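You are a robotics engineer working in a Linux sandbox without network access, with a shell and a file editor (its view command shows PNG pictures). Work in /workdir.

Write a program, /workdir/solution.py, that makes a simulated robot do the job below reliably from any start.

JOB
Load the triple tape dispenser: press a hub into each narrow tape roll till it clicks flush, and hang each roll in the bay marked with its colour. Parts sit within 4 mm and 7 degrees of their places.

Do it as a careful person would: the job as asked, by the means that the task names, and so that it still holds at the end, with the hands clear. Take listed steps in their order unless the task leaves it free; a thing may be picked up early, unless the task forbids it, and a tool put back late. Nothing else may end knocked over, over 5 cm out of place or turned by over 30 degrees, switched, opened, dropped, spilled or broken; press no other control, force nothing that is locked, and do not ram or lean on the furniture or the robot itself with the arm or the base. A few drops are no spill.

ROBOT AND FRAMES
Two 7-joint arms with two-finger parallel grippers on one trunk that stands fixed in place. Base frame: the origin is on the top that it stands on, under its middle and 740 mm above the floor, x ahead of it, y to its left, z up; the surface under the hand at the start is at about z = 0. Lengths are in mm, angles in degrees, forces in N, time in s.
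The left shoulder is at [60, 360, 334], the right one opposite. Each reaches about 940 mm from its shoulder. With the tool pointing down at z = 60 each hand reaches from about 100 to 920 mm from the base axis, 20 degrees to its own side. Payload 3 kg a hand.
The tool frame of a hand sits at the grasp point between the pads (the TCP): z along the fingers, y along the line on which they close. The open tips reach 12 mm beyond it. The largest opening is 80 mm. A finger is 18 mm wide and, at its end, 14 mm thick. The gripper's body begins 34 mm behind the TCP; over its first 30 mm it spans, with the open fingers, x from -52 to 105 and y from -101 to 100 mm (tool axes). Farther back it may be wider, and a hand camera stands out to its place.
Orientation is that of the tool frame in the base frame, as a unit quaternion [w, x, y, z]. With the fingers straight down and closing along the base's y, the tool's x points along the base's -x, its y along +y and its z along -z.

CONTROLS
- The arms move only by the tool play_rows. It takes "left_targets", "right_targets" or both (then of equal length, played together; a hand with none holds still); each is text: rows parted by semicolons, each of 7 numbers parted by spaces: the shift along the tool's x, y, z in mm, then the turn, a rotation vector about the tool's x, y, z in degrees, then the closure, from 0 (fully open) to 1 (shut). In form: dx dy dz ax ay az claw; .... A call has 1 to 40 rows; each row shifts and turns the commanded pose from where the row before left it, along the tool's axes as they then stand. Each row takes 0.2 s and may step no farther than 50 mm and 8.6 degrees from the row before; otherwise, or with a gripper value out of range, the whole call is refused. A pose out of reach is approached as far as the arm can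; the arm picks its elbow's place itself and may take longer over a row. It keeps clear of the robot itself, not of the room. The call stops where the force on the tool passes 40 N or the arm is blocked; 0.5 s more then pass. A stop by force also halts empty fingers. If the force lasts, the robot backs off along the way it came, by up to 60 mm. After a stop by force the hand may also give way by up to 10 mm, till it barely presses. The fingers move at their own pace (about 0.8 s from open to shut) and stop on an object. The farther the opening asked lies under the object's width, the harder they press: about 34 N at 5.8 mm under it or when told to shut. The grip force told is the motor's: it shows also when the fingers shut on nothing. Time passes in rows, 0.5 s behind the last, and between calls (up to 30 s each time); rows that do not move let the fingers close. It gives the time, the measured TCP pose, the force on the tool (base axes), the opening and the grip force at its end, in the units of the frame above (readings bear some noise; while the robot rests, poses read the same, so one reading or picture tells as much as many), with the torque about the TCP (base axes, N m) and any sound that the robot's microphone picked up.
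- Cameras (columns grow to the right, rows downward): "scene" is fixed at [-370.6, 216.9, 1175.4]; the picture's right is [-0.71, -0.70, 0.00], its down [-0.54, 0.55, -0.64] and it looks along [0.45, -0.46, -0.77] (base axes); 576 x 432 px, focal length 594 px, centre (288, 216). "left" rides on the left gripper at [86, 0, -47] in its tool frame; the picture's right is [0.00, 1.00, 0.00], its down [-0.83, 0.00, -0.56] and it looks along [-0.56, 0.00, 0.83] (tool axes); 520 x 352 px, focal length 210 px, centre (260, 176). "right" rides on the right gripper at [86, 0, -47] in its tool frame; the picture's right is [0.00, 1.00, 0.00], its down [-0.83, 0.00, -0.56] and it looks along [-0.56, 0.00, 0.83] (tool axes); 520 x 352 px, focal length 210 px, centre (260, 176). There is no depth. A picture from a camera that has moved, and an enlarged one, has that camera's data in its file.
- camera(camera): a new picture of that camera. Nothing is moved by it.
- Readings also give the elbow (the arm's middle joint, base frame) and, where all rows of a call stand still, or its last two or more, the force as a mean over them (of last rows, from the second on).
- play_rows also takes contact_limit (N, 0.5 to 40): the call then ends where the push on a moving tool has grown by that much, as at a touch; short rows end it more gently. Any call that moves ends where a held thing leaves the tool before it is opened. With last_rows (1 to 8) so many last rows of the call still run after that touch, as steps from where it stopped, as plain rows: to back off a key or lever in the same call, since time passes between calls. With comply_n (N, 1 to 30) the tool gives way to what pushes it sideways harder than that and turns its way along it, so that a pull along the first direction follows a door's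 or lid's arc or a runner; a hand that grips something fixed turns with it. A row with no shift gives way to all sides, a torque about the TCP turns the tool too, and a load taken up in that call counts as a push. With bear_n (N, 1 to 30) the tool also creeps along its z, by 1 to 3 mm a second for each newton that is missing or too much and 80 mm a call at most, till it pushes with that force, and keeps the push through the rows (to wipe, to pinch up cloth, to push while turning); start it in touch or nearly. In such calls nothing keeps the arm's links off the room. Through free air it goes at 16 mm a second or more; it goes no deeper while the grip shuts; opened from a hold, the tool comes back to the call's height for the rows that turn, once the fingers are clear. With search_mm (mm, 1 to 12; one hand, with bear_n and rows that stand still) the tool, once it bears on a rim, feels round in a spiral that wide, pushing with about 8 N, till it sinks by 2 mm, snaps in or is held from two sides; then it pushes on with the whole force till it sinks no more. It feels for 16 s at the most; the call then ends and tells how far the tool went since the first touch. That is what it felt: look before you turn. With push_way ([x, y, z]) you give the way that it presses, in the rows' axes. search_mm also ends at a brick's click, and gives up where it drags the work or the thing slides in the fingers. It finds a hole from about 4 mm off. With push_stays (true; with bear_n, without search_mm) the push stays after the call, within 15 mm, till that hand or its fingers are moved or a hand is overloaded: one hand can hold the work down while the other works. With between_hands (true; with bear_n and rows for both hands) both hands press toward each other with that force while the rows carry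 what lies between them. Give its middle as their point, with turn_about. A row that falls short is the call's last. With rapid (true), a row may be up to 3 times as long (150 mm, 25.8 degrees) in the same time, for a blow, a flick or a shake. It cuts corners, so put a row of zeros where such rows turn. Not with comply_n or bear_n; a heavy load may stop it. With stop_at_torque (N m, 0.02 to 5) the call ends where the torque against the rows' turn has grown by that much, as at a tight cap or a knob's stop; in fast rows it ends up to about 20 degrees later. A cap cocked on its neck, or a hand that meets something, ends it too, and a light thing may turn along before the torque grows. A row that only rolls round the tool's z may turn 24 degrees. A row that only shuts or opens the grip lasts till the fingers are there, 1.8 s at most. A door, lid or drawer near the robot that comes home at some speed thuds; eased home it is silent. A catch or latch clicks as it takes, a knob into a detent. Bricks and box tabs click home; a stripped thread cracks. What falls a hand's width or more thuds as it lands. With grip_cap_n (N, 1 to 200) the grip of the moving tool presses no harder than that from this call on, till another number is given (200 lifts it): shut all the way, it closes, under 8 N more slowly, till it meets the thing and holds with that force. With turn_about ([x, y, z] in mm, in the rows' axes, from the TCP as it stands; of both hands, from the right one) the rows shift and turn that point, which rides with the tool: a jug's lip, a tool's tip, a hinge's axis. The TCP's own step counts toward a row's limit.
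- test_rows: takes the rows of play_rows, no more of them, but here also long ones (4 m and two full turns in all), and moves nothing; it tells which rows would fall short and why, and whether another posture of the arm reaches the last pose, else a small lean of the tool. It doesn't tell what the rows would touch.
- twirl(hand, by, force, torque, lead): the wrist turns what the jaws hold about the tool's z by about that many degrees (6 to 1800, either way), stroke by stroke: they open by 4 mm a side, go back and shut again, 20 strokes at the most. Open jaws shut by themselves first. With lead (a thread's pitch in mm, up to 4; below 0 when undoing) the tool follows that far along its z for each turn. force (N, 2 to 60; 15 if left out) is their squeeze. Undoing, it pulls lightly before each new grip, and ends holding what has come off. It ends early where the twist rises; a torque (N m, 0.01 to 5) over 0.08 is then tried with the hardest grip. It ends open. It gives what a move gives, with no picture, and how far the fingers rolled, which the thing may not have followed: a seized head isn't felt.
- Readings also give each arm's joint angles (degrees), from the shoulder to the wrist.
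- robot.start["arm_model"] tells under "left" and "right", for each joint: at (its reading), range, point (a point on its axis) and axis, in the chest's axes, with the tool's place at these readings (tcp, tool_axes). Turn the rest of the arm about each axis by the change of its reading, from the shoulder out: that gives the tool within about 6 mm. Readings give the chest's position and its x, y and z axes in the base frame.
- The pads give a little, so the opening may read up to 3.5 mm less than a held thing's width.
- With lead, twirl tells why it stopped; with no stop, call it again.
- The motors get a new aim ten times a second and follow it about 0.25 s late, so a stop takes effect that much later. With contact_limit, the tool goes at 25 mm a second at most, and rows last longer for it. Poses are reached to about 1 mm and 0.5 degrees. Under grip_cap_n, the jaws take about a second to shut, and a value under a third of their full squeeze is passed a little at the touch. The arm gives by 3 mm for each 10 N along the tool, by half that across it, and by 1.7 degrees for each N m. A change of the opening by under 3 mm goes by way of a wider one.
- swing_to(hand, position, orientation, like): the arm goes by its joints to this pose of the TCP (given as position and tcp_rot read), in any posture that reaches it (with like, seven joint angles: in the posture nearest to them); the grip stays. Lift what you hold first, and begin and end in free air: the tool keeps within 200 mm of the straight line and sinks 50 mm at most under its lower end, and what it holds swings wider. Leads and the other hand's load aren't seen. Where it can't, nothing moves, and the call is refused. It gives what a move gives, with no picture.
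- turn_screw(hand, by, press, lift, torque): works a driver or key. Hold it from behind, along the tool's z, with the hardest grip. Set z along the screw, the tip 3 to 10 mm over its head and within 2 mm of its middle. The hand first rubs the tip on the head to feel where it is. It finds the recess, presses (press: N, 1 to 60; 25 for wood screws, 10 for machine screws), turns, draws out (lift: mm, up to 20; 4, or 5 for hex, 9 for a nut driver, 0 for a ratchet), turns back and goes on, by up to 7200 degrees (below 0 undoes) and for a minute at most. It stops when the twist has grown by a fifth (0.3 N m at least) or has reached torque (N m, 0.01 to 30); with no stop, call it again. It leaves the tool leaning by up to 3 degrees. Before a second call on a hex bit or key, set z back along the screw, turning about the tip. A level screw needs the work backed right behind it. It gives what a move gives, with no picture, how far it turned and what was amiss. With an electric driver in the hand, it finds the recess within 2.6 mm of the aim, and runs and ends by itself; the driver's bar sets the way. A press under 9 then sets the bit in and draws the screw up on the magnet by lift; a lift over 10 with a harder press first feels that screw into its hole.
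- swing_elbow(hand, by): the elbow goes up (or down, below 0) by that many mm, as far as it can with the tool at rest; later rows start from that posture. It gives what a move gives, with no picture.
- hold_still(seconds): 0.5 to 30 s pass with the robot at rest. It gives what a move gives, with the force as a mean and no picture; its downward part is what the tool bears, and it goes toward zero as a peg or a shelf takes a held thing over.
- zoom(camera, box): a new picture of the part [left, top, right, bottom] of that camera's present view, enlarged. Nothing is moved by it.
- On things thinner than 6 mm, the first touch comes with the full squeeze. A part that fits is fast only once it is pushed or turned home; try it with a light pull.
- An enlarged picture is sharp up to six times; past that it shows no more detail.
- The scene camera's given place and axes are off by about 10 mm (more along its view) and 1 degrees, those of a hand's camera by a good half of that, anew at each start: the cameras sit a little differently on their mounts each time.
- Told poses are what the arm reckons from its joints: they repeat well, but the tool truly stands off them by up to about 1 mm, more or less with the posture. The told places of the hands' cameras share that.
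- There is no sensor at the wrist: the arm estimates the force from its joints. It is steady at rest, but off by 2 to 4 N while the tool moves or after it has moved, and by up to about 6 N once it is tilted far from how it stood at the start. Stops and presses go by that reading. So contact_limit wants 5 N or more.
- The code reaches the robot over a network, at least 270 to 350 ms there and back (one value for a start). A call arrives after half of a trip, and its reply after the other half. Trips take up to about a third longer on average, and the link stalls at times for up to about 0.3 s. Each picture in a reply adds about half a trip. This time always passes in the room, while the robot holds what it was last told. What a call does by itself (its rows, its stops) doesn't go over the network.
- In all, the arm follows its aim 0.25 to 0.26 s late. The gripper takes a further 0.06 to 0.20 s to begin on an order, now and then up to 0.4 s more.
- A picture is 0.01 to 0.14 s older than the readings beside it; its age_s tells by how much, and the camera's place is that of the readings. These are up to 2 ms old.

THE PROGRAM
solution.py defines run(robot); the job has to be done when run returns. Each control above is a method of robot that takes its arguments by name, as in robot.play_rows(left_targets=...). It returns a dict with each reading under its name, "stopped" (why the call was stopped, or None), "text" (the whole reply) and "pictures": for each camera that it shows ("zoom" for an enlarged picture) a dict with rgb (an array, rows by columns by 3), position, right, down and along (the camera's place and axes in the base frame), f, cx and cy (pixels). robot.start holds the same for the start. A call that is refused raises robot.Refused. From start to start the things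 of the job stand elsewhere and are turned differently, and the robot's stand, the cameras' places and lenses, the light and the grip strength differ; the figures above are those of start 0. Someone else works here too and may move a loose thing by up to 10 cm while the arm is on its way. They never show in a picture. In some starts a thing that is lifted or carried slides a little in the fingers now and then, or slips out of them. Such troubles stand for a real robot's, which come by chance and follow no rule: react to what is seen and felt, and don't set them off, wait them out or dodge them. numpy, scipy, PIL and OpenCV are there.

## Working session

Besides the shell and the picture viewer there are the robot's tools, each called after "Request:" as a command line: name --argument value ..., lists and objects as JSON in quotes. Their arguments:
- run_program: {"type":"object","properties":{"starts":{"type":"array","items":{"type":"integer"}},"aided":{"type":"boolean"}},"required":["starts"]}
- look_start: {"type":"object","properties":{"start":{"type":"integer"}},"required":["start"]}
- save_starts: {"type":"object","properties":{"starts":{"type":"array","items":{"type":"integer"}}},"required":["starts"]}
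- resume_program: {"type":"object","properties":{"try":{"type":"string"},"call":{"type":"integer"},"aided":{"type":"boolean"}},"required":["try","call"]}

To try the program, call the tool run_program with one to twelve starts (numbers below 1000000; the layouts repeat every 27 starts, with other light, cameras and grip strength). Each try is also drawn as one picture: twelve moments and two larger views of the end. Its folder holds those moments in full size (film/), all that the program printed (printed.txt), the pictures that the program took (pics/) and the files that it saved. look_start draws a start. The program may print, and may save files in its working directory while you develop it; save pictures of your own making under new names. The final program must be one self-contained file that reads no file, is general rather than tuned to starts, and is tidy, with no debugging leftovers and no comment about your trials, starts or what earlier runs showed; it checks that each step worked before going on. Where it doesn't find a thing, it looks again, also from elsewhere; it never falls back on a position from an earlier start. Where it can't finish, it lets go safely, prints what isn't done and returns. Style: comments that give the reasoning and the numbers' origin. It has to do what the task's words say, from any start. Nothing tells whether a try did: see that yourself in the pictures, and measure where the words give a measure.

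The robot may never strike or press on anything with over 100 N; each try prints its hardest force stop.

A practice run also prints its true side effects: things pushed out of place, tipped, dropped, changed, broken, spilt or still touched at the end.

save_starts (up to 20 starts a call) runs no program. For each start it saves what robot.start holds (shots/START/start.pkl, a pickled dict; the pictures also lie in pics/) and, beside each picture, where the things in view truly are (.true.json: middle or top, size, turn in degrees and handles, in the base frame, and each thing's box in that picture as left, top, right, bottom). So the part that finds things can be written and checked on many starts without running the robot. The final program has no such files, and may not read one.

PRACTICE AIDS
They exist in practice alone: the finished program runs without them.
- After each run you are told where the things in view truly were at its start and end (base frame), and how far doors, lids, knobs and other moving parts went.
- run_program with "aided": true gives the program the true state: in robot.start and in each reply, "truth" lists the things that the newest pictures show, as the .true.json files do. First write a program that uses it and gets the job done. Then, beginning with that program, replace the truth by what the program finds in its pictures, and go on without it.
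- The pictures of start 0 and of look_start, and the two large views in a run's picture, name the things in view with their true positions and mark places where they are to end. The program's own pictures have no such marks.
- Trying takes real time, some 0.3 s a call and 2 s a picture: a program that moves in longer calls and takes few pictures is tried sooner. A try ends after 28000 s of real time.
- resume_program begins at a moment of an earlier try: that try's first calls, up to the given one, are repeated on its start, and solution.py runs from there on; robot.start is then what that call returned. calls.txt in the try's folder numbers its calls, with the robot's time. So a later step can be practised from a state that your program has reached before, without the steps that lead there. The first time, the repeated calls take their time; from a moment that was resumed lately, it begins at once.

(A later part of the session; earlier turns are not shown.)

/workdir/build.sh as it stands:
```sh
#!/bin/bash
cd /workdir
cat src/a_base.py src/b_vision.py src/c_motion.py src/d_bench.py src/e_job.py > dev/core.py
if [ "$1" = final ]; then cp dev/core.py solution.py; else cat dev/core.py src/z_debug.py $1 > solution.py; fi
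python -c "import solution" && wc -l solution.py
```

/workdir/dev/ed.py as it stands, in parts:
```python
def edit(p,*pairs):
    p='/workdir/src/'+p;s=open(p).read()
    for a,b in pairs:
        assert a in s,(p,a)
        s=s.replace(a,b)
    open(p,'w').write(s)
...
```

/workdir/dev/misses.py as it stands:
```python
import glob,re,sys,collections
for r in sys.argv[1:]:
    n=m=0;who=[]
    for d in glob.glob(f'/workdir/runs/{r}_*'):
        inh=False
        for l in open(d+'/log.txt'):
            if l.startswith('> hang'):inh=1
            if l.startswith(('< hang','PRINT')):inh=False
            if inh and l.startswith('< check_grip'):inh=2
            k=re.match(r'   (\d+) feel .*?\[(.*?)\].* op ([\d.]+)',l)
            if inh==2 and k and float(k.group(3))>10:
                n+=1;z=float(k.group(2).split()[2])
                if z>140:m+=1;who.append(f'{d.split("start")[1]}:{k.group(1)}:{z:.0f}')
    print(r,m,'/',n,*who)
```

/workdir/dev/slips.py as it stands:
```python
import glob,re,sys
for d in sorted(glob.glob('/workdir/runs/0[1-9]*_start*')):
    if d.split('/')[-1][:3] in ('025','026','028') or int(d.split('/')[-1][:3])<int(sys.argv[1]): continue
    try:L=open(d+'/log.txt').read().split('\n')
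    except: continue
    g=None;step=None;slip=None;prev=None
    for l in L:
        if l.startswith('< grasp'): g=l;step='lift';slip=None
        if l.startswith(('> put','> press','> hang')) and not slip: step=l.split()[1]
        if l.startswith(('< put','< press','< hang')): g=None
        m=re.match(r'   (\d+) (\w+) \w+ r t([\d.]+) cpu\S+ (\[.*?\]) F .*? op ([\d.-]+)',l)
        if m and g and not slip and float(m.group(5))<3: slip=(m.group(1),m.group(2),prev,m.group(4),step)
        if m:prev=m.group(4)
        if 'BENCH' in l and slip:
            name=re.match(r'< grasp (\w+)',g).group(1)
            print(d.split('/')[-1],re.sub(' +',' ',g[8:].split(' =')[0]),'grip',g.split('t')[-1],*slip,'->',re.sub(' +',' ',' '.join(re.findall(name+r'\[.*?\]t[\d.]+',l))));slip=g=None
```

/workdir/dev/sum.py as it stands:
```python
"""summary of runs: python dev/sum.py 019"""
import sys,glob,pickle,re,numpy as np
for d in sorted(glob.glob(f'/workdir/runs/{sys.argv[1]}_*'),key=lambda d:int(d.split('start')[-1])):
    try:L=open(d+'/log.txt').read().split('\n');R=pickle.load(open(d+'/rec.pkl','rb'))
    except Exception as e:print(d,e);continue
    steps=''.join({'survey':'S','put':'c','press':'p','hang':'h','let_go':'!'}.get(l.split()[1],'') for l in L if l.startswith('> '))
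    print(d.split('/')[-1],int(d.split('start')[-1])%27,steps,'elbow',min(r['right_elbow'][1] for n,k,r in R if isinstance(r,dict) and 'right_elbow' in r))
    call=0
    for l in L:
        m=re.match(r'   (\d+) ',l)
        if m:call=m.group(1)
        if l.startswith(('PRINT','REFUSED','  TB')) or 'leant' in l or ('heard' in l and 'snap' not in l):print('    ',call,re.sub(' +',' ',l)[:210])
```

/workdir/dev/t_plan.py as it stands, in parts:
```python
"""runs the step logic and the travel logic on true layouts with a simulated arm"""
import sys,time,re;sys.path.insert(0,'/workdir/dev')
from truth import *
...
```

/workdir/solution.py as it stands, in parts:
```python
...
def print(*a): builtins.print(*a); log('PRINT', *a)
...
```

Request:
run_program --starts '[336,337,338,339,340,341,342,343,344,345,346,347]'

```text
start 336: the program ran to its end; ended at 464 s after 210 calls; force stops 0; side effects: none; picture: runs/035_start336/film.png
truly, at the start (base frame, mm): triple tape dispenser middle [278.0, -64.0, 46.0], turned 93.0 degrees; narrow red tape roll middle [443.0, -455.0, 24.0], turned 108.0 degrees; narrow green tape roll middle [240.0, -510.0, 20.0], turned -101.0 degrees; narrow yellow tape roll middle [283.0, -293.0, 24.0], turned -169.0 degrees; tape hub middle [189.0, 223.0, 24.0], turned 81.0 degrees; tape hub middle [273.0, 154.0, 24.0], turned 81.0 degrees; tape hub middle [171.0, 117.0, 24.0], turned 81.0 degrees; tape loading leaflet middle [591.0, -38.0, 133.0], turned -90.0 degrees; tape roll board middle [345.0, -362.0, 6.0], turned -89.0 degrees; steel roller middle [300.0, 313.0, 23.0], turned 90.0 degrees; hub board middle [227.0, 162.0, 6.0], turned -99.0 degrees
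truly, at the end (base frame, mm): triple tape dispenser middle [278.0, -64.0, 46.0], turned 93.0 degrees; narrow red tape roll middle [246.0, -116.0, 70.0], turned -177.0 degrees; narrow green tape roll middle [244.0, -65.0, 70.0], turned 3.0 degrees; narrow yellow tape roll middle [241.0, -15.0, 70.0], turned -177.0 degrees; tape hub middle [246.0, -116.0, 70.0], turned 3.0 degrees; tape hub middle [241.0, -15.0, 70.0], turned -177.0 degrees; tape hub middle [244.0, -65.0, 70.0], turned 3.0 degrees; tape loading leaflet middle [591.0, -38.0, 133.0], turned -90.0 degrees; hub board middle [227.0, 162.0, 6.0], turned -99.0 degrees; steel roller middle [300.0, 313.0, 23.0], turned 90.0 degrees

start 337: the program ran to its end; ended at 579 s after 267 calls; force stops 0; side effects: none; picture: runs/035_start337/film.png
truly, at the start (base frame, mm): triple tape dispenser middle [288.0, -188.0, 46.0], turned -91.0 degrees; narrow red tape roll middle [425.0, -544.0, 24.0], turned 94.0 degrees; narrow green tape roll middle [246.0, -587.0, 22.0], turned 80.0 degrees; narrow yellow tape roll middle [240.0, -428.0, 24.0], turned -89.0 degrees; tape hub middle [265.0, 82.0, 24.0], turned 93.0 degrees; tape hub middle [96.0, -170.0, 21.0], turned 97.0 degrees; tape hub middle [270.0, -25.0, 24.0], turned 93.0 degrees; tape loading leaflet middle [599.0, -174.0, 133.0], turned -93.0 degrees; tape roll board middle [325.0, -456.0, 6.0], turned -98.0 degrees; hub board middle [314.0, 31.0, 6.0], turned -87.0 degrees
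truly, at the end (base frame, mm): triple tape dispenser middle [288.0, -188.0, 46.0], turned -91.0 degrees; narrow red tape roll middle [324.0, -138.0, 70.0], turned 179.0 degrees; narrow green tape roll middle [322.0, -189.0, 70.0], turned 179.0 degrees; narrow yellow tape roll middle [322.0, -238.0, 70.0], turned -1.0 degrees; tape hub middle [324.0, -138.0, 70.0], turned 179.0 degrees; tape hub middle [322.0, -238.0, 70.0], turned 179.0 degrees; tape hub middle [322.0, -189.0, 70.0], turned 179.0 degrees; tape loading leaflet middle [599.0, -174.0, 133.0], turned -93.0 degrees; hub board middle [314.0, 31.0, 6.0], turned -87.0 degrees; tape roll board middle [325.0, -456.0, 6.0], turned -98.0 degrees
Setback: the right hand did not get there (stopped in row 18 (right hand): the held thing left the tool; the commanded pose is now the measured one)

start 338: the program ran to its end; ended at 477 s after 223 calls; force stops 0; side effects: none; picture: runs/035_start338/film.png
truly, at the start (base frame, mm): triple tape dispenser middle [304.0, -56.0, 46.0], turned -93.0 degrees; narrow red tape roll middle [372.0, -223.0, 24.0], turned 101.0 degrees; narrow green tape roll middle [258.0, -390.0, 24.0], turned -142.0 degrees; narrow yellow tape roll middle [219.0, -232.0, 21.0], turned -91.0 degrees; tape hub middle [202.0, 207.0, 24.0], turned 92.0 degrees; tape hub middle [298.0, 157.0, 24.0], turned 92.0 degrees; tape hub middle [206.0, 100.0, 24.0], turned 92.0 degrees; tape roll board middle [364.0, -316.0, 6.0], turned -85.0 degrees; tape loading leaflet middle [614.0, -70.0, 133.0], turned -90.0 degrees
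truly, at the end (base frame, mm): triple tape dispenser middle [304.0, -56.0, 46.0], turned -93.0 degrees; narrow red tape roll middle [341.0, -7.0, 70.0], turned 177.0 degrees; narrow green tape roll middle [339.0, -58.0, 70.0], turned -3.0 degrees; narrow yellow tape roll middle [336.0, -108.0, 70.0], turned 177.0 degrees; tape hub middle [341.0, -7.0, 70.0], turned 177.0 degrees; tape hub middle [336.0, -108.0, 70.0], turned 177.0 degrees; tape hub middle [339.0, -58.0, 70.0], turned 177.0 degrees; hub board middle [251.0, 155.0, 6.0], turned -88.0 degrees; tape loading leaflet middle [614.0, -70.0, 133.0], turned -90.0 degrees; steel roller middle [300.0, 313.0, 23.0], turned 90.0 degrees; tape roll board middle [364.0, -316.0, 6.0], turned -85.0 degrees

start 339: the program ran to its end; ended at 519 s after 232 calls; force stops 0; side effects: none; picture: runs/035_start339/film.png
truly, at the start (base frame, mm): triple tape dispenser middle [359.0, -373.0, 46.0], turned -99.0 degrees; narrow red tape roll middle [355.0, -672.0, 24.0], turned 6.0 degrees; narrow green tape roll middle [145.0, -720.0, 23.0], turned -91.0 degrees; narrow yellow tape roll middle [205.0, -560.0, 24.0], turned -39.0 degrees; tape hub middle [213.0, -99.0, 24.0], turned 91.0 degrees; tape hub middle [308.0, -152.0, 24.0], turned 91.0 degrees; tape hub middle [214.0, -207.0, 24.0], turned 91.0 degrees; tape roll board middle [270.0, -645.0, 6.0], turned -107.0 degrees; steel roller middle [300.0, 13.0, 23.0], turned 90.0 degrees; steel roller middle [300.0, 75.0, 23.0], turned 90.0 degrees; rubber roller middle [300.0, 137.0, 23.0], turned 90.0 degrees; roller board middle [300.0, 75.0, 7.0], turned -90.0 degrees; thumb nut middle [450.0, 245.0, 8.0], turned 90.0 degrees
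truly, at the end (base frame, mm): triple tape dispenser middle [359.0, -373.0, 46.0], turned -99.0 degrees; narrow red tape roll middle [401.0, -329.0, 70.0], turned -9.0 degrees; narrow green tape roll middle [393.0, -378.0, 70.0], turned -9.0 degrees; narrow yellow tape roll middle [385.0, -428.0, 70.0], turned -9.0 degrees; tape hub middle [393.0, -378.0, 70.0], turned 171.0 degrees; tape hub middle [401.0, -329.0, 70.0], turned -9.0 degrees; tape hub middle [385.0, -428.0, 70.0], turned -9.0 degrees; tape loading leaflet middle [587.0, -372.0, 133.0], turned -90.0 degrees; hub board middle [261.0, -153.0, 6.0], turned -89.0 degrees; steel roller middle [300.0, 13.0, 23.0], turned 90.0 degrees

start 340: the program ran to its end; ended at 692 s after 310 calls; force stops 0; side effects: none; picture: runs/035_start340/film.png
truly, at the start (base frame, mm): triple tape dispenser middle [289.0, -376.0, 46.0], turned -83.0 degrees; narrow red tape roll middle [358.0, -706.0, 24.0], turned 57.0 degrees; narrow yellow tape roll middle [226.0, -556.0, 24.0], turned 178.0 degrees; tape hub middle [239.0, -72.0, 24.0], turned 85.0 degrees; tape hub middle [328.0, -133.0, 24.0], turned 85.0 degrees; tape hub middle [230.0, -179.0, 24.0], turned 85.0 degrees; tape loading leaflet middle [553.0, -294.0, 133.0], turned -86.0 degrees; tape roll board middle [271.0, -638.0, 6.0], turned -102.0 degrees
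truly, at the end (base frame, mm): triple tape dispenser middle [289.0, -376.0, 46.0], turned -83.0 degrees; narrow red tape roll middle [317.0, -322.0, 70.0], turned 8.0 degrees; narrow green tape roll middle [324.0, -371.0, 70.0], turned 8.0 degrees; narrow yellow tape roll middle [330.0, -422.0, 70.0], turned -173.0 degrees; tape hub middle [324.0, -371.0, 70.0], turned -172.0 degrees; tape hub middle [317.0, -322.0, 70.0], turned 8.0 degrees; tape hub middle [330.0, -422.0, 70.0], turned 7.0 degrees; tape loading leaflet middle [553.0, -294.0, 133.0], turned -86.0 degrees; hub board middle [281.0, -129.0, 6.0], turned -95.0 degrees; steel roller middle [300.0, 13.0, 23.0], turned 90.0 degrees
Setback: the right hand did not get there (stopped in row 1 (right hand): the held thing left the tool; the commanded pose is now the measured one)
Setback: the right hand did not get there (stopped in row 1 (right hand): the held thing left the tool; the commanded pose is now the measured one)
Setback: the right hand did not get there (stopped in row 6 (right hand): the held thing left the tool; the commanded pose is now the measured one)

start 341: the program ran to its end; ended at 520 s after 234 calls; force stops 0; side effects: none; picture: runs/035_start341/film.png
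truly, at the start (base frame, mm): triple tape dispenser middle [333.0, -275.0, 46.0], turned -88.0 degrees; narrow red tape roll middle [366.0, -448.0, 24.0], turned 92.0 degrees; narrow green tape roll middle [224.0, -695.0, 19.0], turned -49.0 degrees; narrow yellow tape roll middle [136.0, -540.0, 19.0], turned -166.0 degrees; tape hub middle [341.0, 6.0, 24.0], turned 75.0 degrees; tape hub middle [419.0, -70.0, 24.0], turned 75.0 degrees; tape hub middle [71.0, -174.0, 21.0], turned 60.0 degrees; tape loading leaflet middle [612.0, -234.0, 133.0], turned -89.0 degrees; hub board middle [373.0, -58.0, 6.0], turned -105.0 degrees; steel roller middle [300.0, 113.0, 23.0], turned 90.0 degrees
truly, at the end (base frame, mm): triple tape dispenser middle [333.0, -275.0, 46.0], turned -88.0 degrees; narrow red tape roll middle [365.0, -224.0, 70.0], turned -177.0 degrees; narrow green tape roll middle [368.0, -273.0, 70.0], turned 3.0 degrees; narrow yellow tape roll middle [370.0, -323.0, 70.0], turned 2.0 degrees; tape hub middle [368.0, -273.0, 70.0], turned 3.0 degrees; tape hub middle [365.0, -224.0, 70.0], turned -177.0 degrees; tape hub middle [370.0, -323.0, 70.0], turned 2.0 degrees; hub board middle [373.0, -58.0, 6.0], turned -105.0 degrees; tape loading leaflet middle [612.0, -234.0, 133.0], turned -89.0 degrees; tape roll board middle [290.0, -527.0, 6.0], turned -87.0 degrees; steel roller middle [300.0, 113.0, 23.0], turned 90.0 degrees

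start 342: the program ran to its end; ended at 499 s after 223 calls; force stops 0; side effects: none; picture: runs/035_start342/film.png
truly, at the start (base frame, mm): triple tape dispenser middle [208.0, 34.0, 46.0], turned 94.0 degrees; narrow red tape roll middle [384.0, -231.0, 24.0], turned 84.0 degrees; narrow green tape roll middle [350.0, -405.0, 22.0], turned 5.0 degrees; narrow yellow tape roll middle [205.0, -195.0, 23.0], turned 47.0 degrees; tape hub middle [201.0, 313.0, 24.0], turned 98.0 degrees; tape hub middle [419.0, 70.0, 21.0], turned 70.0 degrees; tape hub middle [216.0, 206.0, 24.0], turned 98.0 degrees; tape loading leaflet middle [615.0, 28.0, 133.0], turned -90.0 degrees; steel roller middle [300.0, 413.0, 23.0], turned 90.0 degrees; steel roller middle [300.0, 475.0, 23.0], turned 90.0 degrees; roller board middle [300.0, 475.0, 7.0], turned -90.0 degrees; rubber roller middle [300.0, 537.0, 23.0], turned 90.0 degrees; tape roll board middle [327.0, -263.0, 6.0], turned -95.0 degrees; thumb nut middle [450.0, 645.0, 8.0], turned 90.0 degrees; hub board middle [255.0, 266.0, 6.0], turned -82.0 degrees
truly, at the end (base frame, mm): triple tape dispenser middle [208.0, 34.0, 46.0], turned 94.0 degrees; narrow red tape roll middle [175.0, -18.0, 70.0], turned 4.0 degrees; narrow green tape roll middle [172.0, 32.0, 70.0], turned -176.0 degrees; narrow yellow tape roll middle [170.0, 81.0, 70.0], turned -176.0 degrees; tape hub middle [170.0, 81.0, 70.0], turned -176.0 degrees; tape hub middle [175.0, -18.0, 70.0], turned 4.0 degrees; tape hub middle [172.0, 32.0, 70.0], turned 4.0 degrees; tape loading leaflet middle [615.0, 28.0, 133.0], turned -90.0 degrees; hub board middle [255.0, 266.0, 6.0], turned -82.0 degrees; steel roller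 middle [300.0, 413.0, 23.0], turned 90.0 degrees

start 343: the program ran to its end; ended at 542 s after 248 calls; force stops 0; side effects: none; picture: runs/035_start343/film.png
truly, at the start (base frame, mm): triple tape dispenser middle [345.0, 78.0, 46.0], turned 89.0 degrees; narrow red tape roll middle [431.0, -201.0, 24.0], turned -5.0 degrees; narrow green tape roll middle [184.0, -243.0, 21.0], turned 43.0 degrees; narrow yellow tape roll middle [271.0, -87.0, 24.0], turned -171.0 degrees; tape hub middle [288.0, 332.0, 24.0], turned 95.0 degrees; tape hub middle [387.0, 287.0, 24.0], turned 95.0 degrees; tape hub middle [298.0, 225.0, 24.0], turned 95.0 degrees; steel roller middle [300.0, 463.0, 23.0], turned 90.0 degrees; tape loading leaflet middle [609.0, 94.0, 133.0], turned -94.0 degrees; hub board middle [340.0, 283.0, 6.0], turned -85.0 degrees; steel roller middle [300.0, 525.0, 23.0], turned 90.0 degrees; roller board middle [300.0, 525.0, 7.0], turned -90.0 degrees; rubber roller middle [300.0, 587.0, 23.0], turned 90.0 degrees; tape roll board middle [331.0, -158.0, 6.0], turned -91.0 degrees; thumb nut middle [450.0, 695.0, 8.0], turned 90.0 degrees; thumb nut middle [450.0, 770.0, 8.0], turned 90.0 degrees
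truly, at the end (base frame, mm): triple tape dispenser middle [345.0, 78.0, 46.0], turned 89.0 degrees; narrow red tape roll middle [310.0, 28.0, 70.0], turned -2.0 degrees; narrow green tape roll middle [311.0, 79.0, 70.0], turned 179.0 degrees; narrow yellow tape roll middle [311.0, 129.0, 70.0], turned -2.0 degrees; tape hub middle [311.0, 129.0, 70.0], turned 178.0 degrees; tape hub middle [310.0, 28.0, 70.0], turned 178.0 degrees; tape hub middle [311.0, 79.0, 70.0], turned 179.0 degrees; hub board middle [340.0, 283.0, 6.0], turned -85.0 degrees; tape loading leaflet middle [609.0, 94.0, 133.0], turned -94.0 degrees; tape roll board middle [331.0, -158.0, 6.0], turned -91.0 degrees; steel roller middle [300.0, 463.0, 23.0], turned 90.0 degrees
Setback: the right hand did not get there (stopped in row 9 (right hand): the held thing left the tool; the commanded pose is now the measured one)
Setback: the right hand did not get there (stopped in row 1 (right hand): the held thing left the tool; the commanded pose is now the measured one)

start 344: the program ran to its end; ended at 467 s after 216 calls; force stops 0; side effects: none; picture: runs/035_start344/film.png
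truly, at the start (base frame, mm): triple tape dispenser middle [328.0, 49.0, 46.0], turned -89.0 degrees; narrow red tape roll middle [365.0, -188.0, 24.0], turned 98.0 degrees; narrow green tape roll middle [247.0, -367.0, 20.0], turned -41.0 degrees; narrow yellow tape roll middle [149.0, -131.0, 21.0], turned -65.0 degrees; tape hub middle [308.0, 315.0, 24.0], turned 84.0 degrees; tape hub middle [396.0, 251.0, 24.0], turned 84.0 degrees; tape hub middle [296.0, 208.0, 24.0], turned 84.0 degrees; tape loading leaflet middle [593.0, 74.0, 133.0], turned -92.0 degrees; hub board middle [349.0, 256.0, 6.0], turned -96.0 degrees; steel roller middle [300.0, 413.0, 23.0], turned 90.0 degrees; steel roller middle [300.0, 475.0, 23.0], turned 90.0 degrees; roller board middle [300.0, 475.0, 7.0], turned -90.0 degrees; rubber roller middle [300.0, 537.0, 23.0], turned 90.0 degrees
truly, at the end (base frame, mm): triple tape dispenser middle [328.0, 49.0, 46.0], turned -89.0 degrees; narrow red tape roll middle [362.0, 100.0, 70.0], turned -179.0 degrees; narrow green tape roll middle [363.0, 50.0, 70.0], turned 1.0 degrees; narrow yellow tape roll middle [363.0, -1.0, 70.0], turned 0.0 degrees; tape hub middle [363.0, -1.0, 70.0], turned 0.0 degrees; tape hub middle [362.0, 100.0, 70.0], turned -179.0 degrees; tape hub middle [363.0, 50.0, 70.0], turned -179.0 degrees; tape loading leaflet middle [593.0, 74.0, 133.0], turned -92.0 degrees; hub board middle [349.0, 256.0, 6.0], turned -96.0 degrees; steel roller middle [300.0, 413.0, 23.0], turned 90.0 degrees; tape roll board middle [304.0, -197.0, 6.0], turned -82.0 degrees
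Setback: the yellow roll has moved
Setback: the yellow roll has moved

start 345: the program ran to its end; ended at 857 s after 395 calls; force stops 0; side effects: none; picture: runs/035_start345/film.png
truly, at the start (base frame, mm): triple tape dispenser middle [312.0, -431.0, 46.0], turned 88.0 degrees; narrow red tape roll middle [331.0, -795.0, 24.0], turned -17.0 degrees; narrow green tape roll middle [149.0, -759.0, 24.0], turned -13.0 degrees; narrow yellow tape roll middle [114.0, -565.0, 19.0], turned 168.0 degrees; tape hub middle [145.0, -130.0, 21.0], turned -109.0 degrees; tape hub middle [368.0, -228.0, 24.0], turned 77.0 degrees; tape hub middle [264.0, -259.0, 24.0], turned 77.0 degrees; tape roll board middle [252.0, -687.0, 6.0], turned -105.0 degrees; steel roller middle [250.0, -37.0, 23.0], turned 90.0 degrees; hub board middle [322.0, -217.0, 6.0], turned -103.0 degrees; steel roller middle [250.0, 25.0, 23.0], turned 90.0 degrees; roller track leaflet middle [564.0, 330.0, 133.0], turned -90.0 degrees; roller board middle [250.0, 25.0, 7.0], turned -90.0 degrees; rubber roller middle [250.0, 87.0, 23.0], turned 90.0 degrees
truly, at the end (base frame, mm): triple tape dispenser middle [312.0, -431.0, 46.0], turned 88.0 degrees; narrow red tape roll middle [277.0, -480.0, 70.0], turned 178.0 degrees; narrow green tape roll middle [277.0, -430.0, 70.0], turned 178.0 degrees; narrow yellow tape roll middle [278.0, -379.0, 70.0], turned -2.0 degrees; tape hub middle [277.0, -480.0, 70.0], turned -2.0 degrees; tape hub middle [277.0, -430.0, 70.0], turned 178.0 degrees; tape hub middle [278.0, -379.0, 70.0], turned 178.0 degrees; tape loading leaflet middle [556.0, -488.0, 133.0], turned -90.0 degrees; hub board middle [322.0, -217.0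, 6.0], turned -103.0 degrees
Setback: the right hand did not get there (stopped in row 1 (right hand): the held thing left the tool; the commanded pose is now the measured one)
Setback: the right hand did not get there (stopped in row 1 (right hand): the held thing left the tool; the commanded pose is now the measured one)
Setback: the right hand did not get there (stopped in row 7 (right hand): the held thing left the tool; the commanded pose is now the measured one)
Setback: the right arm was stopped (stopped (right hand): the held thing left the tool; the commanded pose is now the measured one)
Setback: the right hand did not get there (stopped in row 6 (right hand): the held thing left the tool; the commanded pose is now the measured one)
Setback: the right hand did not get there (stopped in row 1 (right hand): the held thing left the tool; the commanded pose is now the measured one)
Setback: the right hand did not get there (stopped in row 6 (right hand): the held thing left the tool; the commanded pose is now the measured one)

start 346: the program ran to its end; ended at 503 s after 224 calls; force stops 0; side effects: none; picture: runs/035_start346/film.png
truly, at the start (base frame, mm): triple tape dispenser middle [291.0, -370.0, 46.0], turned -95.0 degrees; narrow red tape roll middle [299.0, -633.0, 24.0], turned 99.0 degrees; narrow green tape roll middle [258.0, -794.0, 21.0], turned -113.0 degrees; narrow yellow tape roll middle [159.0, -607.0, 24.0], turned 87.0 degrees; tape hub middle [227.0, -97.0, 24.0], turned 95.0 degrees; tape hub middle [459.0, -188.0, 21.0], turned -174.0 degrees; tape hub middle [237.0, -205.0, 24.0], turned 95.0 degrees; tape loading leaflet middle [614.0, -370.0, 133.0], turned -90.0 degrees; tape roll board middle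 [238.0, -643.0, 6.0], turned -81.0 degrees; steel roller middle [300.0, 13.0, 23.0], turned 90.0 degrees; hub board middle [279.0, -146.0, 6.0], turned -85.0 degrees; steel roller middle [300.0, 75.0, 23.0], turned 90.0 degrees; roller board middle [300.0, 75.0, 7.0], turned -90.0 degrees; rubber roller middle [300.0, 137.0, 23.0], turned 90.0 degrees
truly, at the end (base frame, mm): triple tape dispenser middle [291.0, -370.0, 46.0], turned -95.0 degrees; narrow red tape roll middle [329.0, -324.0, 70.0], turned -5.0 degrees; narrow green tape roll middle [325.0, -374.0, 70.0], turned -5.0 degrees; narrow yellow tape roll middle [321.0, -424.0, 70.0], turned 175.0 degrees; tape hub middle [325.0, -374.0, 70.0], turned 175.0 degrees; tape hub middle [329.0, -324.0, 70.0], turned 175.0 degrees; tape hub middle [321.0, -424.0, 70.0], turned 175.0 degrees; tape loading leaflet middle [614.0, -370.0, 133.0], turned -90.0 degrees; hub board middle [279.0, -146.0, 6.0], turned -85.0 degrees; steel roller middle [300.0, 13.0, 23.0], turned 90.0 degrees

start 347: the program ran to its end; ended at 538 s after 242 calls; force stops 0; side effects: none; picture: runs/035_start347/film.png
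truly, at the start (base frame, mm): triple tape dispenser middle [296.0, -351.0, 46.0], turned -91.0 degrees; narrow red tape roll middle [347.0, -647.0, 24.0], turned -101.0 degrees; narrow green tape roll middle [158.0, -725.0, 22.0], turned 71.0 degrees; narrow yellow tape roll middle [122.0, -529.0, 23.0], turned 105.0 degrees; tape hub middle [218.0, -74.0, 24.0], turned 91.0 degrees; tape hub middle [313.0, -126.0, 24.0], turned 91.0 degrees; tape hub middle [220.0, -182.0, 24.0], turned 91.0 degrees; tape loading leaflet middle [546.0, -262.0, 133.0], turned -85.0 degrees; steel roller middle [300.0, 13.0, 23.0], turned 90.0 degrees; steel roller middle [300.0, 75.0, 23.0], turned 90.0 degrees; roller board middle [300.0, 75.0, 7.0], turned -90.0 degrees; hub board middle [266.0, -127.0, 6.0], turned -89.0 degrees; rubber roller middle [300.0, 137.0, 23.0], turned 90.0 degrees; thumb nut middle [450.0, 245.0, 8.0], turned 90.0 degrees
truly, at the end (base frame, mm): triple tape dispenser middle [296.0, -351.0, 46.0], turned -91.0 degrees; narrow red tape roll middle [331.0, -300.0, 70.0], turned 179.0 degrees; narrow green tape roll middle [332.0, -350.0, 70.0], turned 179.0 degrees; narrow yellow tape roll middle [330.0, -402.0, 70.0], turned -1.0 degrees; tape hub middle [332.0, -350.0, 70.0], turned -1.0 degrees; tape hub middle [331.0, -300.0, 70.0], turned -1.0 degrees; tape hub middle [330.0, -402.0, 70.0], turned -1.0 degrees; tape loading leaflet middle [546.0, -262.0, 133.0], turned -85.0 degrees; hub board middle [266.0, -127.0, 6.0], turned -89.0 degrees; steel roller middle [300.0, 13.0, 23.0], turned 90.0 degrees; tape roll board middle [245.0, -587.0, 6.0], turned -93.0 degrees
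Setback: the red roll has moved
Setback: the yellow roll has moved
```

```bash
cd /workdir && rm -rf src_v8 && cp -r src src_v8 && python dev/sum.py 035 | cut -c1-110 | grep -v "did not get there"; python dev/misses.py 035; python dev/slips.py 35 | cut -c1-200 | grep "t90"; grep -l "leant" runs/03[345]*/log.txt; grep -c "heard: snap" runs/035*/log.txt | tr '\n' ' '; grep -l "pop" runs/03[345]*/log.txt
```

```text
035_start336 12 SccpppchchchS elbow -453.9
035_start337 13 Scccp!SppcpchchchS elbow -472.1
     73  73 go play r t178.3 cpu0.2 [476.0, -265.1, 178.9] F [1, 0, 2] op 0.0 q [20, -5, -8, 151, -1, 35, -8] 
035_start338 14 ScccpppchchchS elbow -428.9
035_start339 15 ScccpppchchchS elbow -579.1
035_start340 16 Sccpppch!Sch!Sch!ShchchS elbow -579.8
035_start341 17 ScccpppchchchS elbow -516.9
035_start342 18 ScccpppchchchS elbow -423.1
035_start343 19 Sccppp!Spchchc!SchS elbow -399.0
     94  94 go play r t218.1 cpu0.2 [296.4, 216.3, 167.6] F [0, -1, -1] op 0.0 q [54, 25, 14, 111, -9, 44, 7] 
035_start344 20 Sccpppchchch!h!hS elbow -417.0
     183 PRINT Setback: the yellow roll has moved
     189 PRINT Setback: the yellow roll has moved
035_start345 21 Scc!Sccpp!Sp!Sppchch!Sh!Shch!Sch!ShS elbow -596.1
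     135  135 go play r t305.6 cpu0.3 [405.7, -321.1, 165.0] F [1, 0, 0] op 0.0 q [2, -16, 6, 165, 3, 30, -1] 
     240 PRINT Setback: the right arm was stopped (stopped (right hand): the held thing left the tool; the com
035_start346 22 SccpppchchchS elbow -578.0
035_start347 23 Scccpppch!hchch!hS elbow -533.0
     140 PRINT Setback: the red roll has moved
     213 PRINT Setback: the yellow roll has moved
035 0 / 36
035_start340 red[ 355.7 -675.6 66. ]t90.0 grip 89.6 124 go [355.5, -676.4, 116.9] [355.1, -675.7, 167.6] lift -> red[ 301.7 -621. 35.3]t14.2
035_start340 red[ 304.3 -624.6 66. ]t90.0 grip 90.0 160 go [368.1, -314.1, 247.1] [339.4, -279.5, 262.2] lift -> red[ 361.8 -147.5 30.6]t22.1
035_start340 red[ 330.1 -615.8 66. ]t90.0 grip 89.9 198 go [330.3, -615.7, 117.5] [330.2, -615.8, 167.7] lift -> red[ 310.3 -617.3 66. ]t90.0
035_start345 green[ 191.9 -700.8 66. ]t90.0 grip 89.9 239 go [191.6, -701.5, 117.1] [191.5, -701.1, 166.9] lift -> green[ 214. -722.7 66. ]t90.0
035_start345 green[ 213.6 -722.6 66. ]t90.0 grip 89.9 266 go [213.9, -722.0, 117.3] [213.8, -722.5, 167.2] lift -> green[ 195.3 -717.4 66. ]t90.0
035_start345 red[ 337.9 -726.7 66. ]t90.0 grip 89.9 321 go [337.7, -726.3, 117.7] [337.7, -726.2, 167.7] lift -> red[ 253.2 -660.8 33. ]t0.0
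035_start345 red[ 283.9 -674.6 66. ]t90.0 grip 90.0 359 go [285.0, -674.8, 117.9] [284.1, -675.0, 168.1] lift -> red[ 309.3 -646.6 66. ]t90.0
runs/035_start336/log.txt:3 runs/035_start337/log.txt:3 runs/035_start338/log.txt:3 runs/035_start339/log.txt:3 runs/035_start340/log.txt:3 runs/035_start341/log.txt:3 runs/035_start342/log.txt:3 runs/035_start343/log.txt:3 runs/035_start344/log.txt:3 runs/035_start345/log.txt:3 runs/035_start346/log.txt:3 runs/035_start347/log.txt:3 
```

View /workdir/runs/035_start345/film.png

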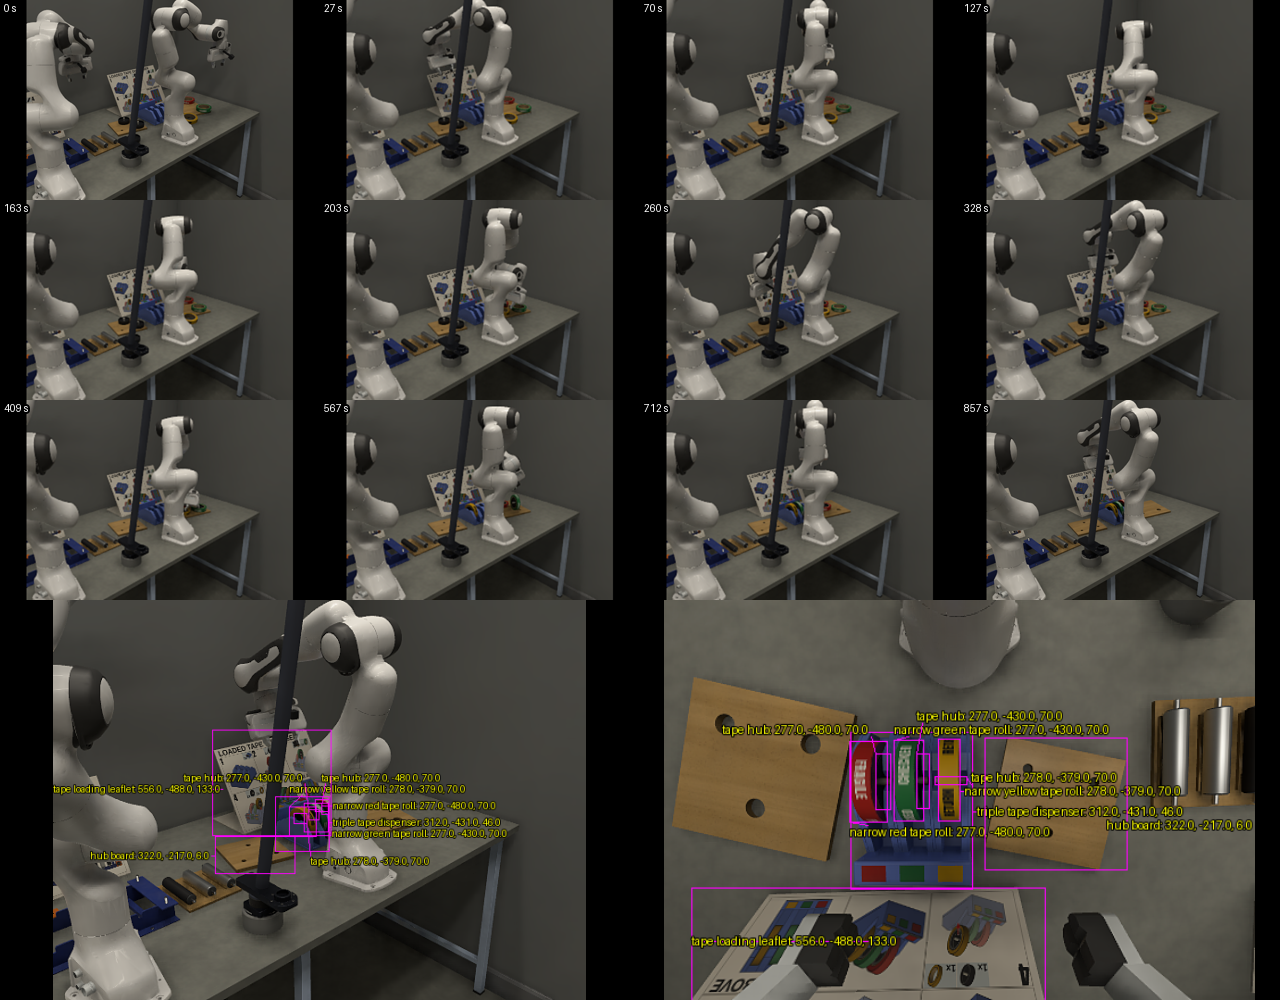

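```bash
cd /workdir && python dev/slips.py 22 > /tmp/s.txt; for g in "022|023|027|029|030|032" "033" "034|035"; do a=$(grep -E "^($g)" /tmp/s.txt | wc -l); b=$(grep -E "^($g)" /tmp/s.txt | grep -E "^[^ ]+ [a-z]+\[[^]]*\]t(90|8[0-9])" | wc -l); n=0; h=0; for r in $(echo $g | tr '|' ' '); do for d in $(grep -E "^$r" /tmp/s.txt | cut -d' ' -f1 | sort -u); do n=$((n+$(grep -c "^< grasp" runs/$d/log.txt))); h=$((h+$(grep -cE "^< grasp.*\]t(90|8[0-9]).* = " runs/$d/log.txt))); done; done; echo "$g: face-grip slips $b / $h grasps; other $((a-b)) / $((n-h))"; done; grep -hE "^< check_grip.*t(8[89]|90)" runs/03[02]*/log.txt | sed 's/.*P\[//; s/\].*//' | awk '{print int($3)}' | sort -n | uniq -c | tr '\n' ' '; echo;  grep -hE "^< check_grip.*t(8[89]|90)" runs/03[345]*/log.txt | sed 's/.*P\[//; s/\].*//' | awk '{print int($3)}' | sort -n | uniq -c | tr '\n' ' '
```

```text
022|023|027|029|030|032: face-grip slips 27 / 118 grasps; other 58 / 400
033: face-grip slips 8 / 43 grasps; other 14 / 124
034|035: face-grip slips 10 / 40 grasps; other 18 / 109
      2 48       8 49      25 50      18 51       5 52       3 54       1 55       4 56       3 57       1 58 
      8 49      32 50      38 51      13 52       4 53       6 54       2 55       6 56       4 57       4 58       2 62 
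```

```bash
cd /workdir && ./build.sh final && awk 'length>100' solution.py; python -m pyflakes solution.py 2>&1 | head; grep -nE "open\(|pickle|truth|print\(|TODO|debug|\btrial|\bstart [0-9]|earlier run" solution.py; python - <<'EOF'
import ast,re
s=open('/workdir/solution.py').read();t=ast.parse(s)
names=[n.name for n in ast.walk(t) if isinstance(n,(ast.FunctionDef,ast.ClassDef))]+[x.id for n in t.body if isinstance(n,ast.Assign) for tg in n.targets for x in ast.walk(tg) if isinstance(x,ast.Name)]
print('unused:',[n for n in set(names) if len(re.findall(r'\b'+n+r'\b',s))<2 and not n.startswith('__')])
EOF
sed -n '/    # Hanging/,/    def pin_costs/p' solution.py; sed -n '/    def let_go/,$p' solution.py
```

```text
1867 solution.py
python3.13: No module named pyflakes
1858:            print(f"Setback: {setback}")
1867:    print(f"Not done: {', '.join(left) or 'the last look at the bays'}")
unused: ['run']
    # Hanging

    def side_lean(self, start, goal):
        """How to lean the hand sideways on its way, to the side where there is more room.

        A roll that slips out upright rolls away. From a lean of 12.5 degrees on, it topples.
        """
        def room(lean):
            ends = [start @ lean, goal @ lean]
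            postures = [follow(self.arm.joints, ends[0]), *map(posture, ends)]
            rims = np.concatenate([(end @ self.grip.pose)(drum_points(ROLL_R)) for end in ends])
            return min(*map(self.bench.elbow_room, postures), self.bench.gap(rims, [self.held]),
                       *(self.bench.room(end, self.grip.width, self.held) for end in ends))

        lean = max((Pose(R=rot(angle * X)) for angle in (25, -25)), key=room)
        return lean if room(lean) > 15 else Pose()

    def line_up(self, roll):
        """Brings the held roll over its bay, after a new look at the marks. Gives its hold."""
        bench = self.bench
        for _ in range(3):
            marks = bench.dispenser(grid(range(-75, 76, 25), [MARK_Y - 18, MARK_Y + 18], [MARK_Z]))
            # With the hand turned as it will be in the bay, the camera's errors cancel out.
            tool = self.hold_for(bench.bay(roll.colour), self.grip, roll)
            if not self.locate_dispenser(self.look_at(marks, above(tool, 115))):
                self.seek_dispenser()
            tool = self.hold_for(bench.bay(roll.colour), self.grip, roll)
            self.travel(tool + OVER_BAY)
            tool = self.aim(tool, roll)
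            if not dispenser_has_moved(self.view, bench.dispenser):
                return tool
        raise Setback("the dispenser is not where its marks were seen")

    def hang(self, roll, grip):
        """Takes a standing roll by its faces, and lowers it till its pins lie in the slots."""
        arm, bench = self.arm, self.bench
        self.grasp(roll, grip)
        self.grip = self.grip._replace(opening=BAY_OPENING)
        goal = above(self.hold_for(bench.bay(roll.colour), self.grip, roll), 100)
        lean = self.side_lean(above(arm.pose), goal)
        arm.go(arm.pose + 15 * Z, above(arm.pose) @ lean, step=15)
        self.travel(bench.within_reach(goal @ lean))
        for side in (0, 2, -2):  # the bay leaves 2 of play a side, which errors can just use up
            tool = self.line_up(roll) + side * bench.dispenser.R[:, 0]
            # At 85 up, the roll is 11 over the walls. On top of these its pins would stop 25 short.
            # It sinks the last 2 by itself, since a push on the pins can spring the hub's catch.
            if arm.feel(tool + 85 * Z, tool + 2 * Z) < 8:
                break
            arm.go(tool + OVER_BAY, step=15)
        else:
            raise Setback(f"{roll.name} does not go into its bay")
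        self.release()
        roll.pose = self.hanging(roll.colour, [self.look()]) or roll.pose + 25 * Z
        if arm.sounds[-1:] == ["pop"]:
            bench.pressed.discard(roll.colour)
            raise Setback(f"the hub has come loose in {roll.name}")
        if not bench.hangs(roll):
            raise Setback(f"{roll.name} does not hang in its bay")

    # Choosing the next step. Each of these tells whether it found something to do.

    def pin_costs(self, part, place=None):
    def let_go(self):
        """After a setback: puts back what is still held, or aside, and draws the hand back."""
        arm = self.arm
        arm.note(self.robot.hold_still(seconds=1.0))
        if self.held and arm.sounds[-1:] == ["pop"]:
            self.bench.pressed.discard(self.held.colour)
        if self.held and arm.holds(self.grip.width):
            for place in (self.held.pose, *self.bench.spare_places(self.held)):
                if tool := self.bench.best_hold(place, self.grip, self.held)[1]:
                    break
            else:
                return self.set_down_here()
            self.travel(above(tool))
            arm.feel(tool + 30 * Z, tool)
            self.release()
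        else:
            self.held = self.grip = None
            arm.jaws(min(80, arm.opening + 8))
            if arm.pose.p[2] < 260:  # back along the fingers, unless a wall is there
                backs = [arm.pose + 15 * unit(v) for v in (-arm.pose.axis, SHOULDER - arm.pose.p)]
                back = max(backs, key=lambda tool: min(self.bench.to_walls(tool(HAND)).min(), 5))
                arm.go(back, back + 35 * Z, step=20)

    def set_down_here(self):
        """The last resort for a part that cannot be taken back."""
        if self.held and self.arm.holds(self.grip.width):
            self.arm.feel(self.arm.pose + (15 - self.arm.pose.p[2]) * Z)
            self.release()


def run(robot):
    job = Job(robot)
    setbacks, known, upset = 0, False, False
    for _ in range(MOST_STEPS):
        try:
            if upset:
                job.let_go()
                upset = False
            # New tries look from other places, and come at the parts from other sides.
            shift = (0, 30, -20)[setbacks % 3]
            job.bench.lean, job.bench.turn = ((0, 0), (20, -70), (10, 60))[setbacks // 2 % 3]
            if not known:
                job.survey(() if job.calibration else job.begin(shift), shift)
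                if not job.bench.unhung():
                    return
            job.step()
            setbacks, known = 0, bool(job.bench.unhung())  # the finished job gets a last look
        except (Setback, robot.Refused) as setback:
            print(f"Setback: {setback}")
            setbacks, known, upset = setbacks + 1, isinstance(setback, Moved), True
            if setbacks == MOST_SETBACKS:
                break
    for way_to_let_go in (job.let_go, job.set_down_here):
        with contextlib.suppress(Setback, robot.Refused):
            way_to_let_go()
    left = [f"press a hub into the {c} roll" for c in BAY_X if c not in job.bench.pressed]
    left += [f"hang the {c} roll" for c in job.bench.unhung()]
    print(f"Not done: {', '.join(left) or 'the last look at the bays'}")
```

```bash
cd /workdir && python - <<'EOF'
import sys; sys.path.insert(0,'/workdir/dev')
from ed import *
edit('e_job.py',("        A roll that slips out upright rolls away. From a lean of 12.5 degrees on, it topples.\n","        A roll that slips out upright rolls away. From a lean of atan(12 / 54) = 12.5 degrees on\n        it topples instead, so it is carried at twice that.\n"))
EOF
./build.sh final && awk 'length>100' solution.py; rm -rf src_v8; cp -r src src_v8; md5sum solution.py
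```

```text
1868 solution.py
72ea1cbafdee874ac4a3f1552f863cd5  solution.py
```

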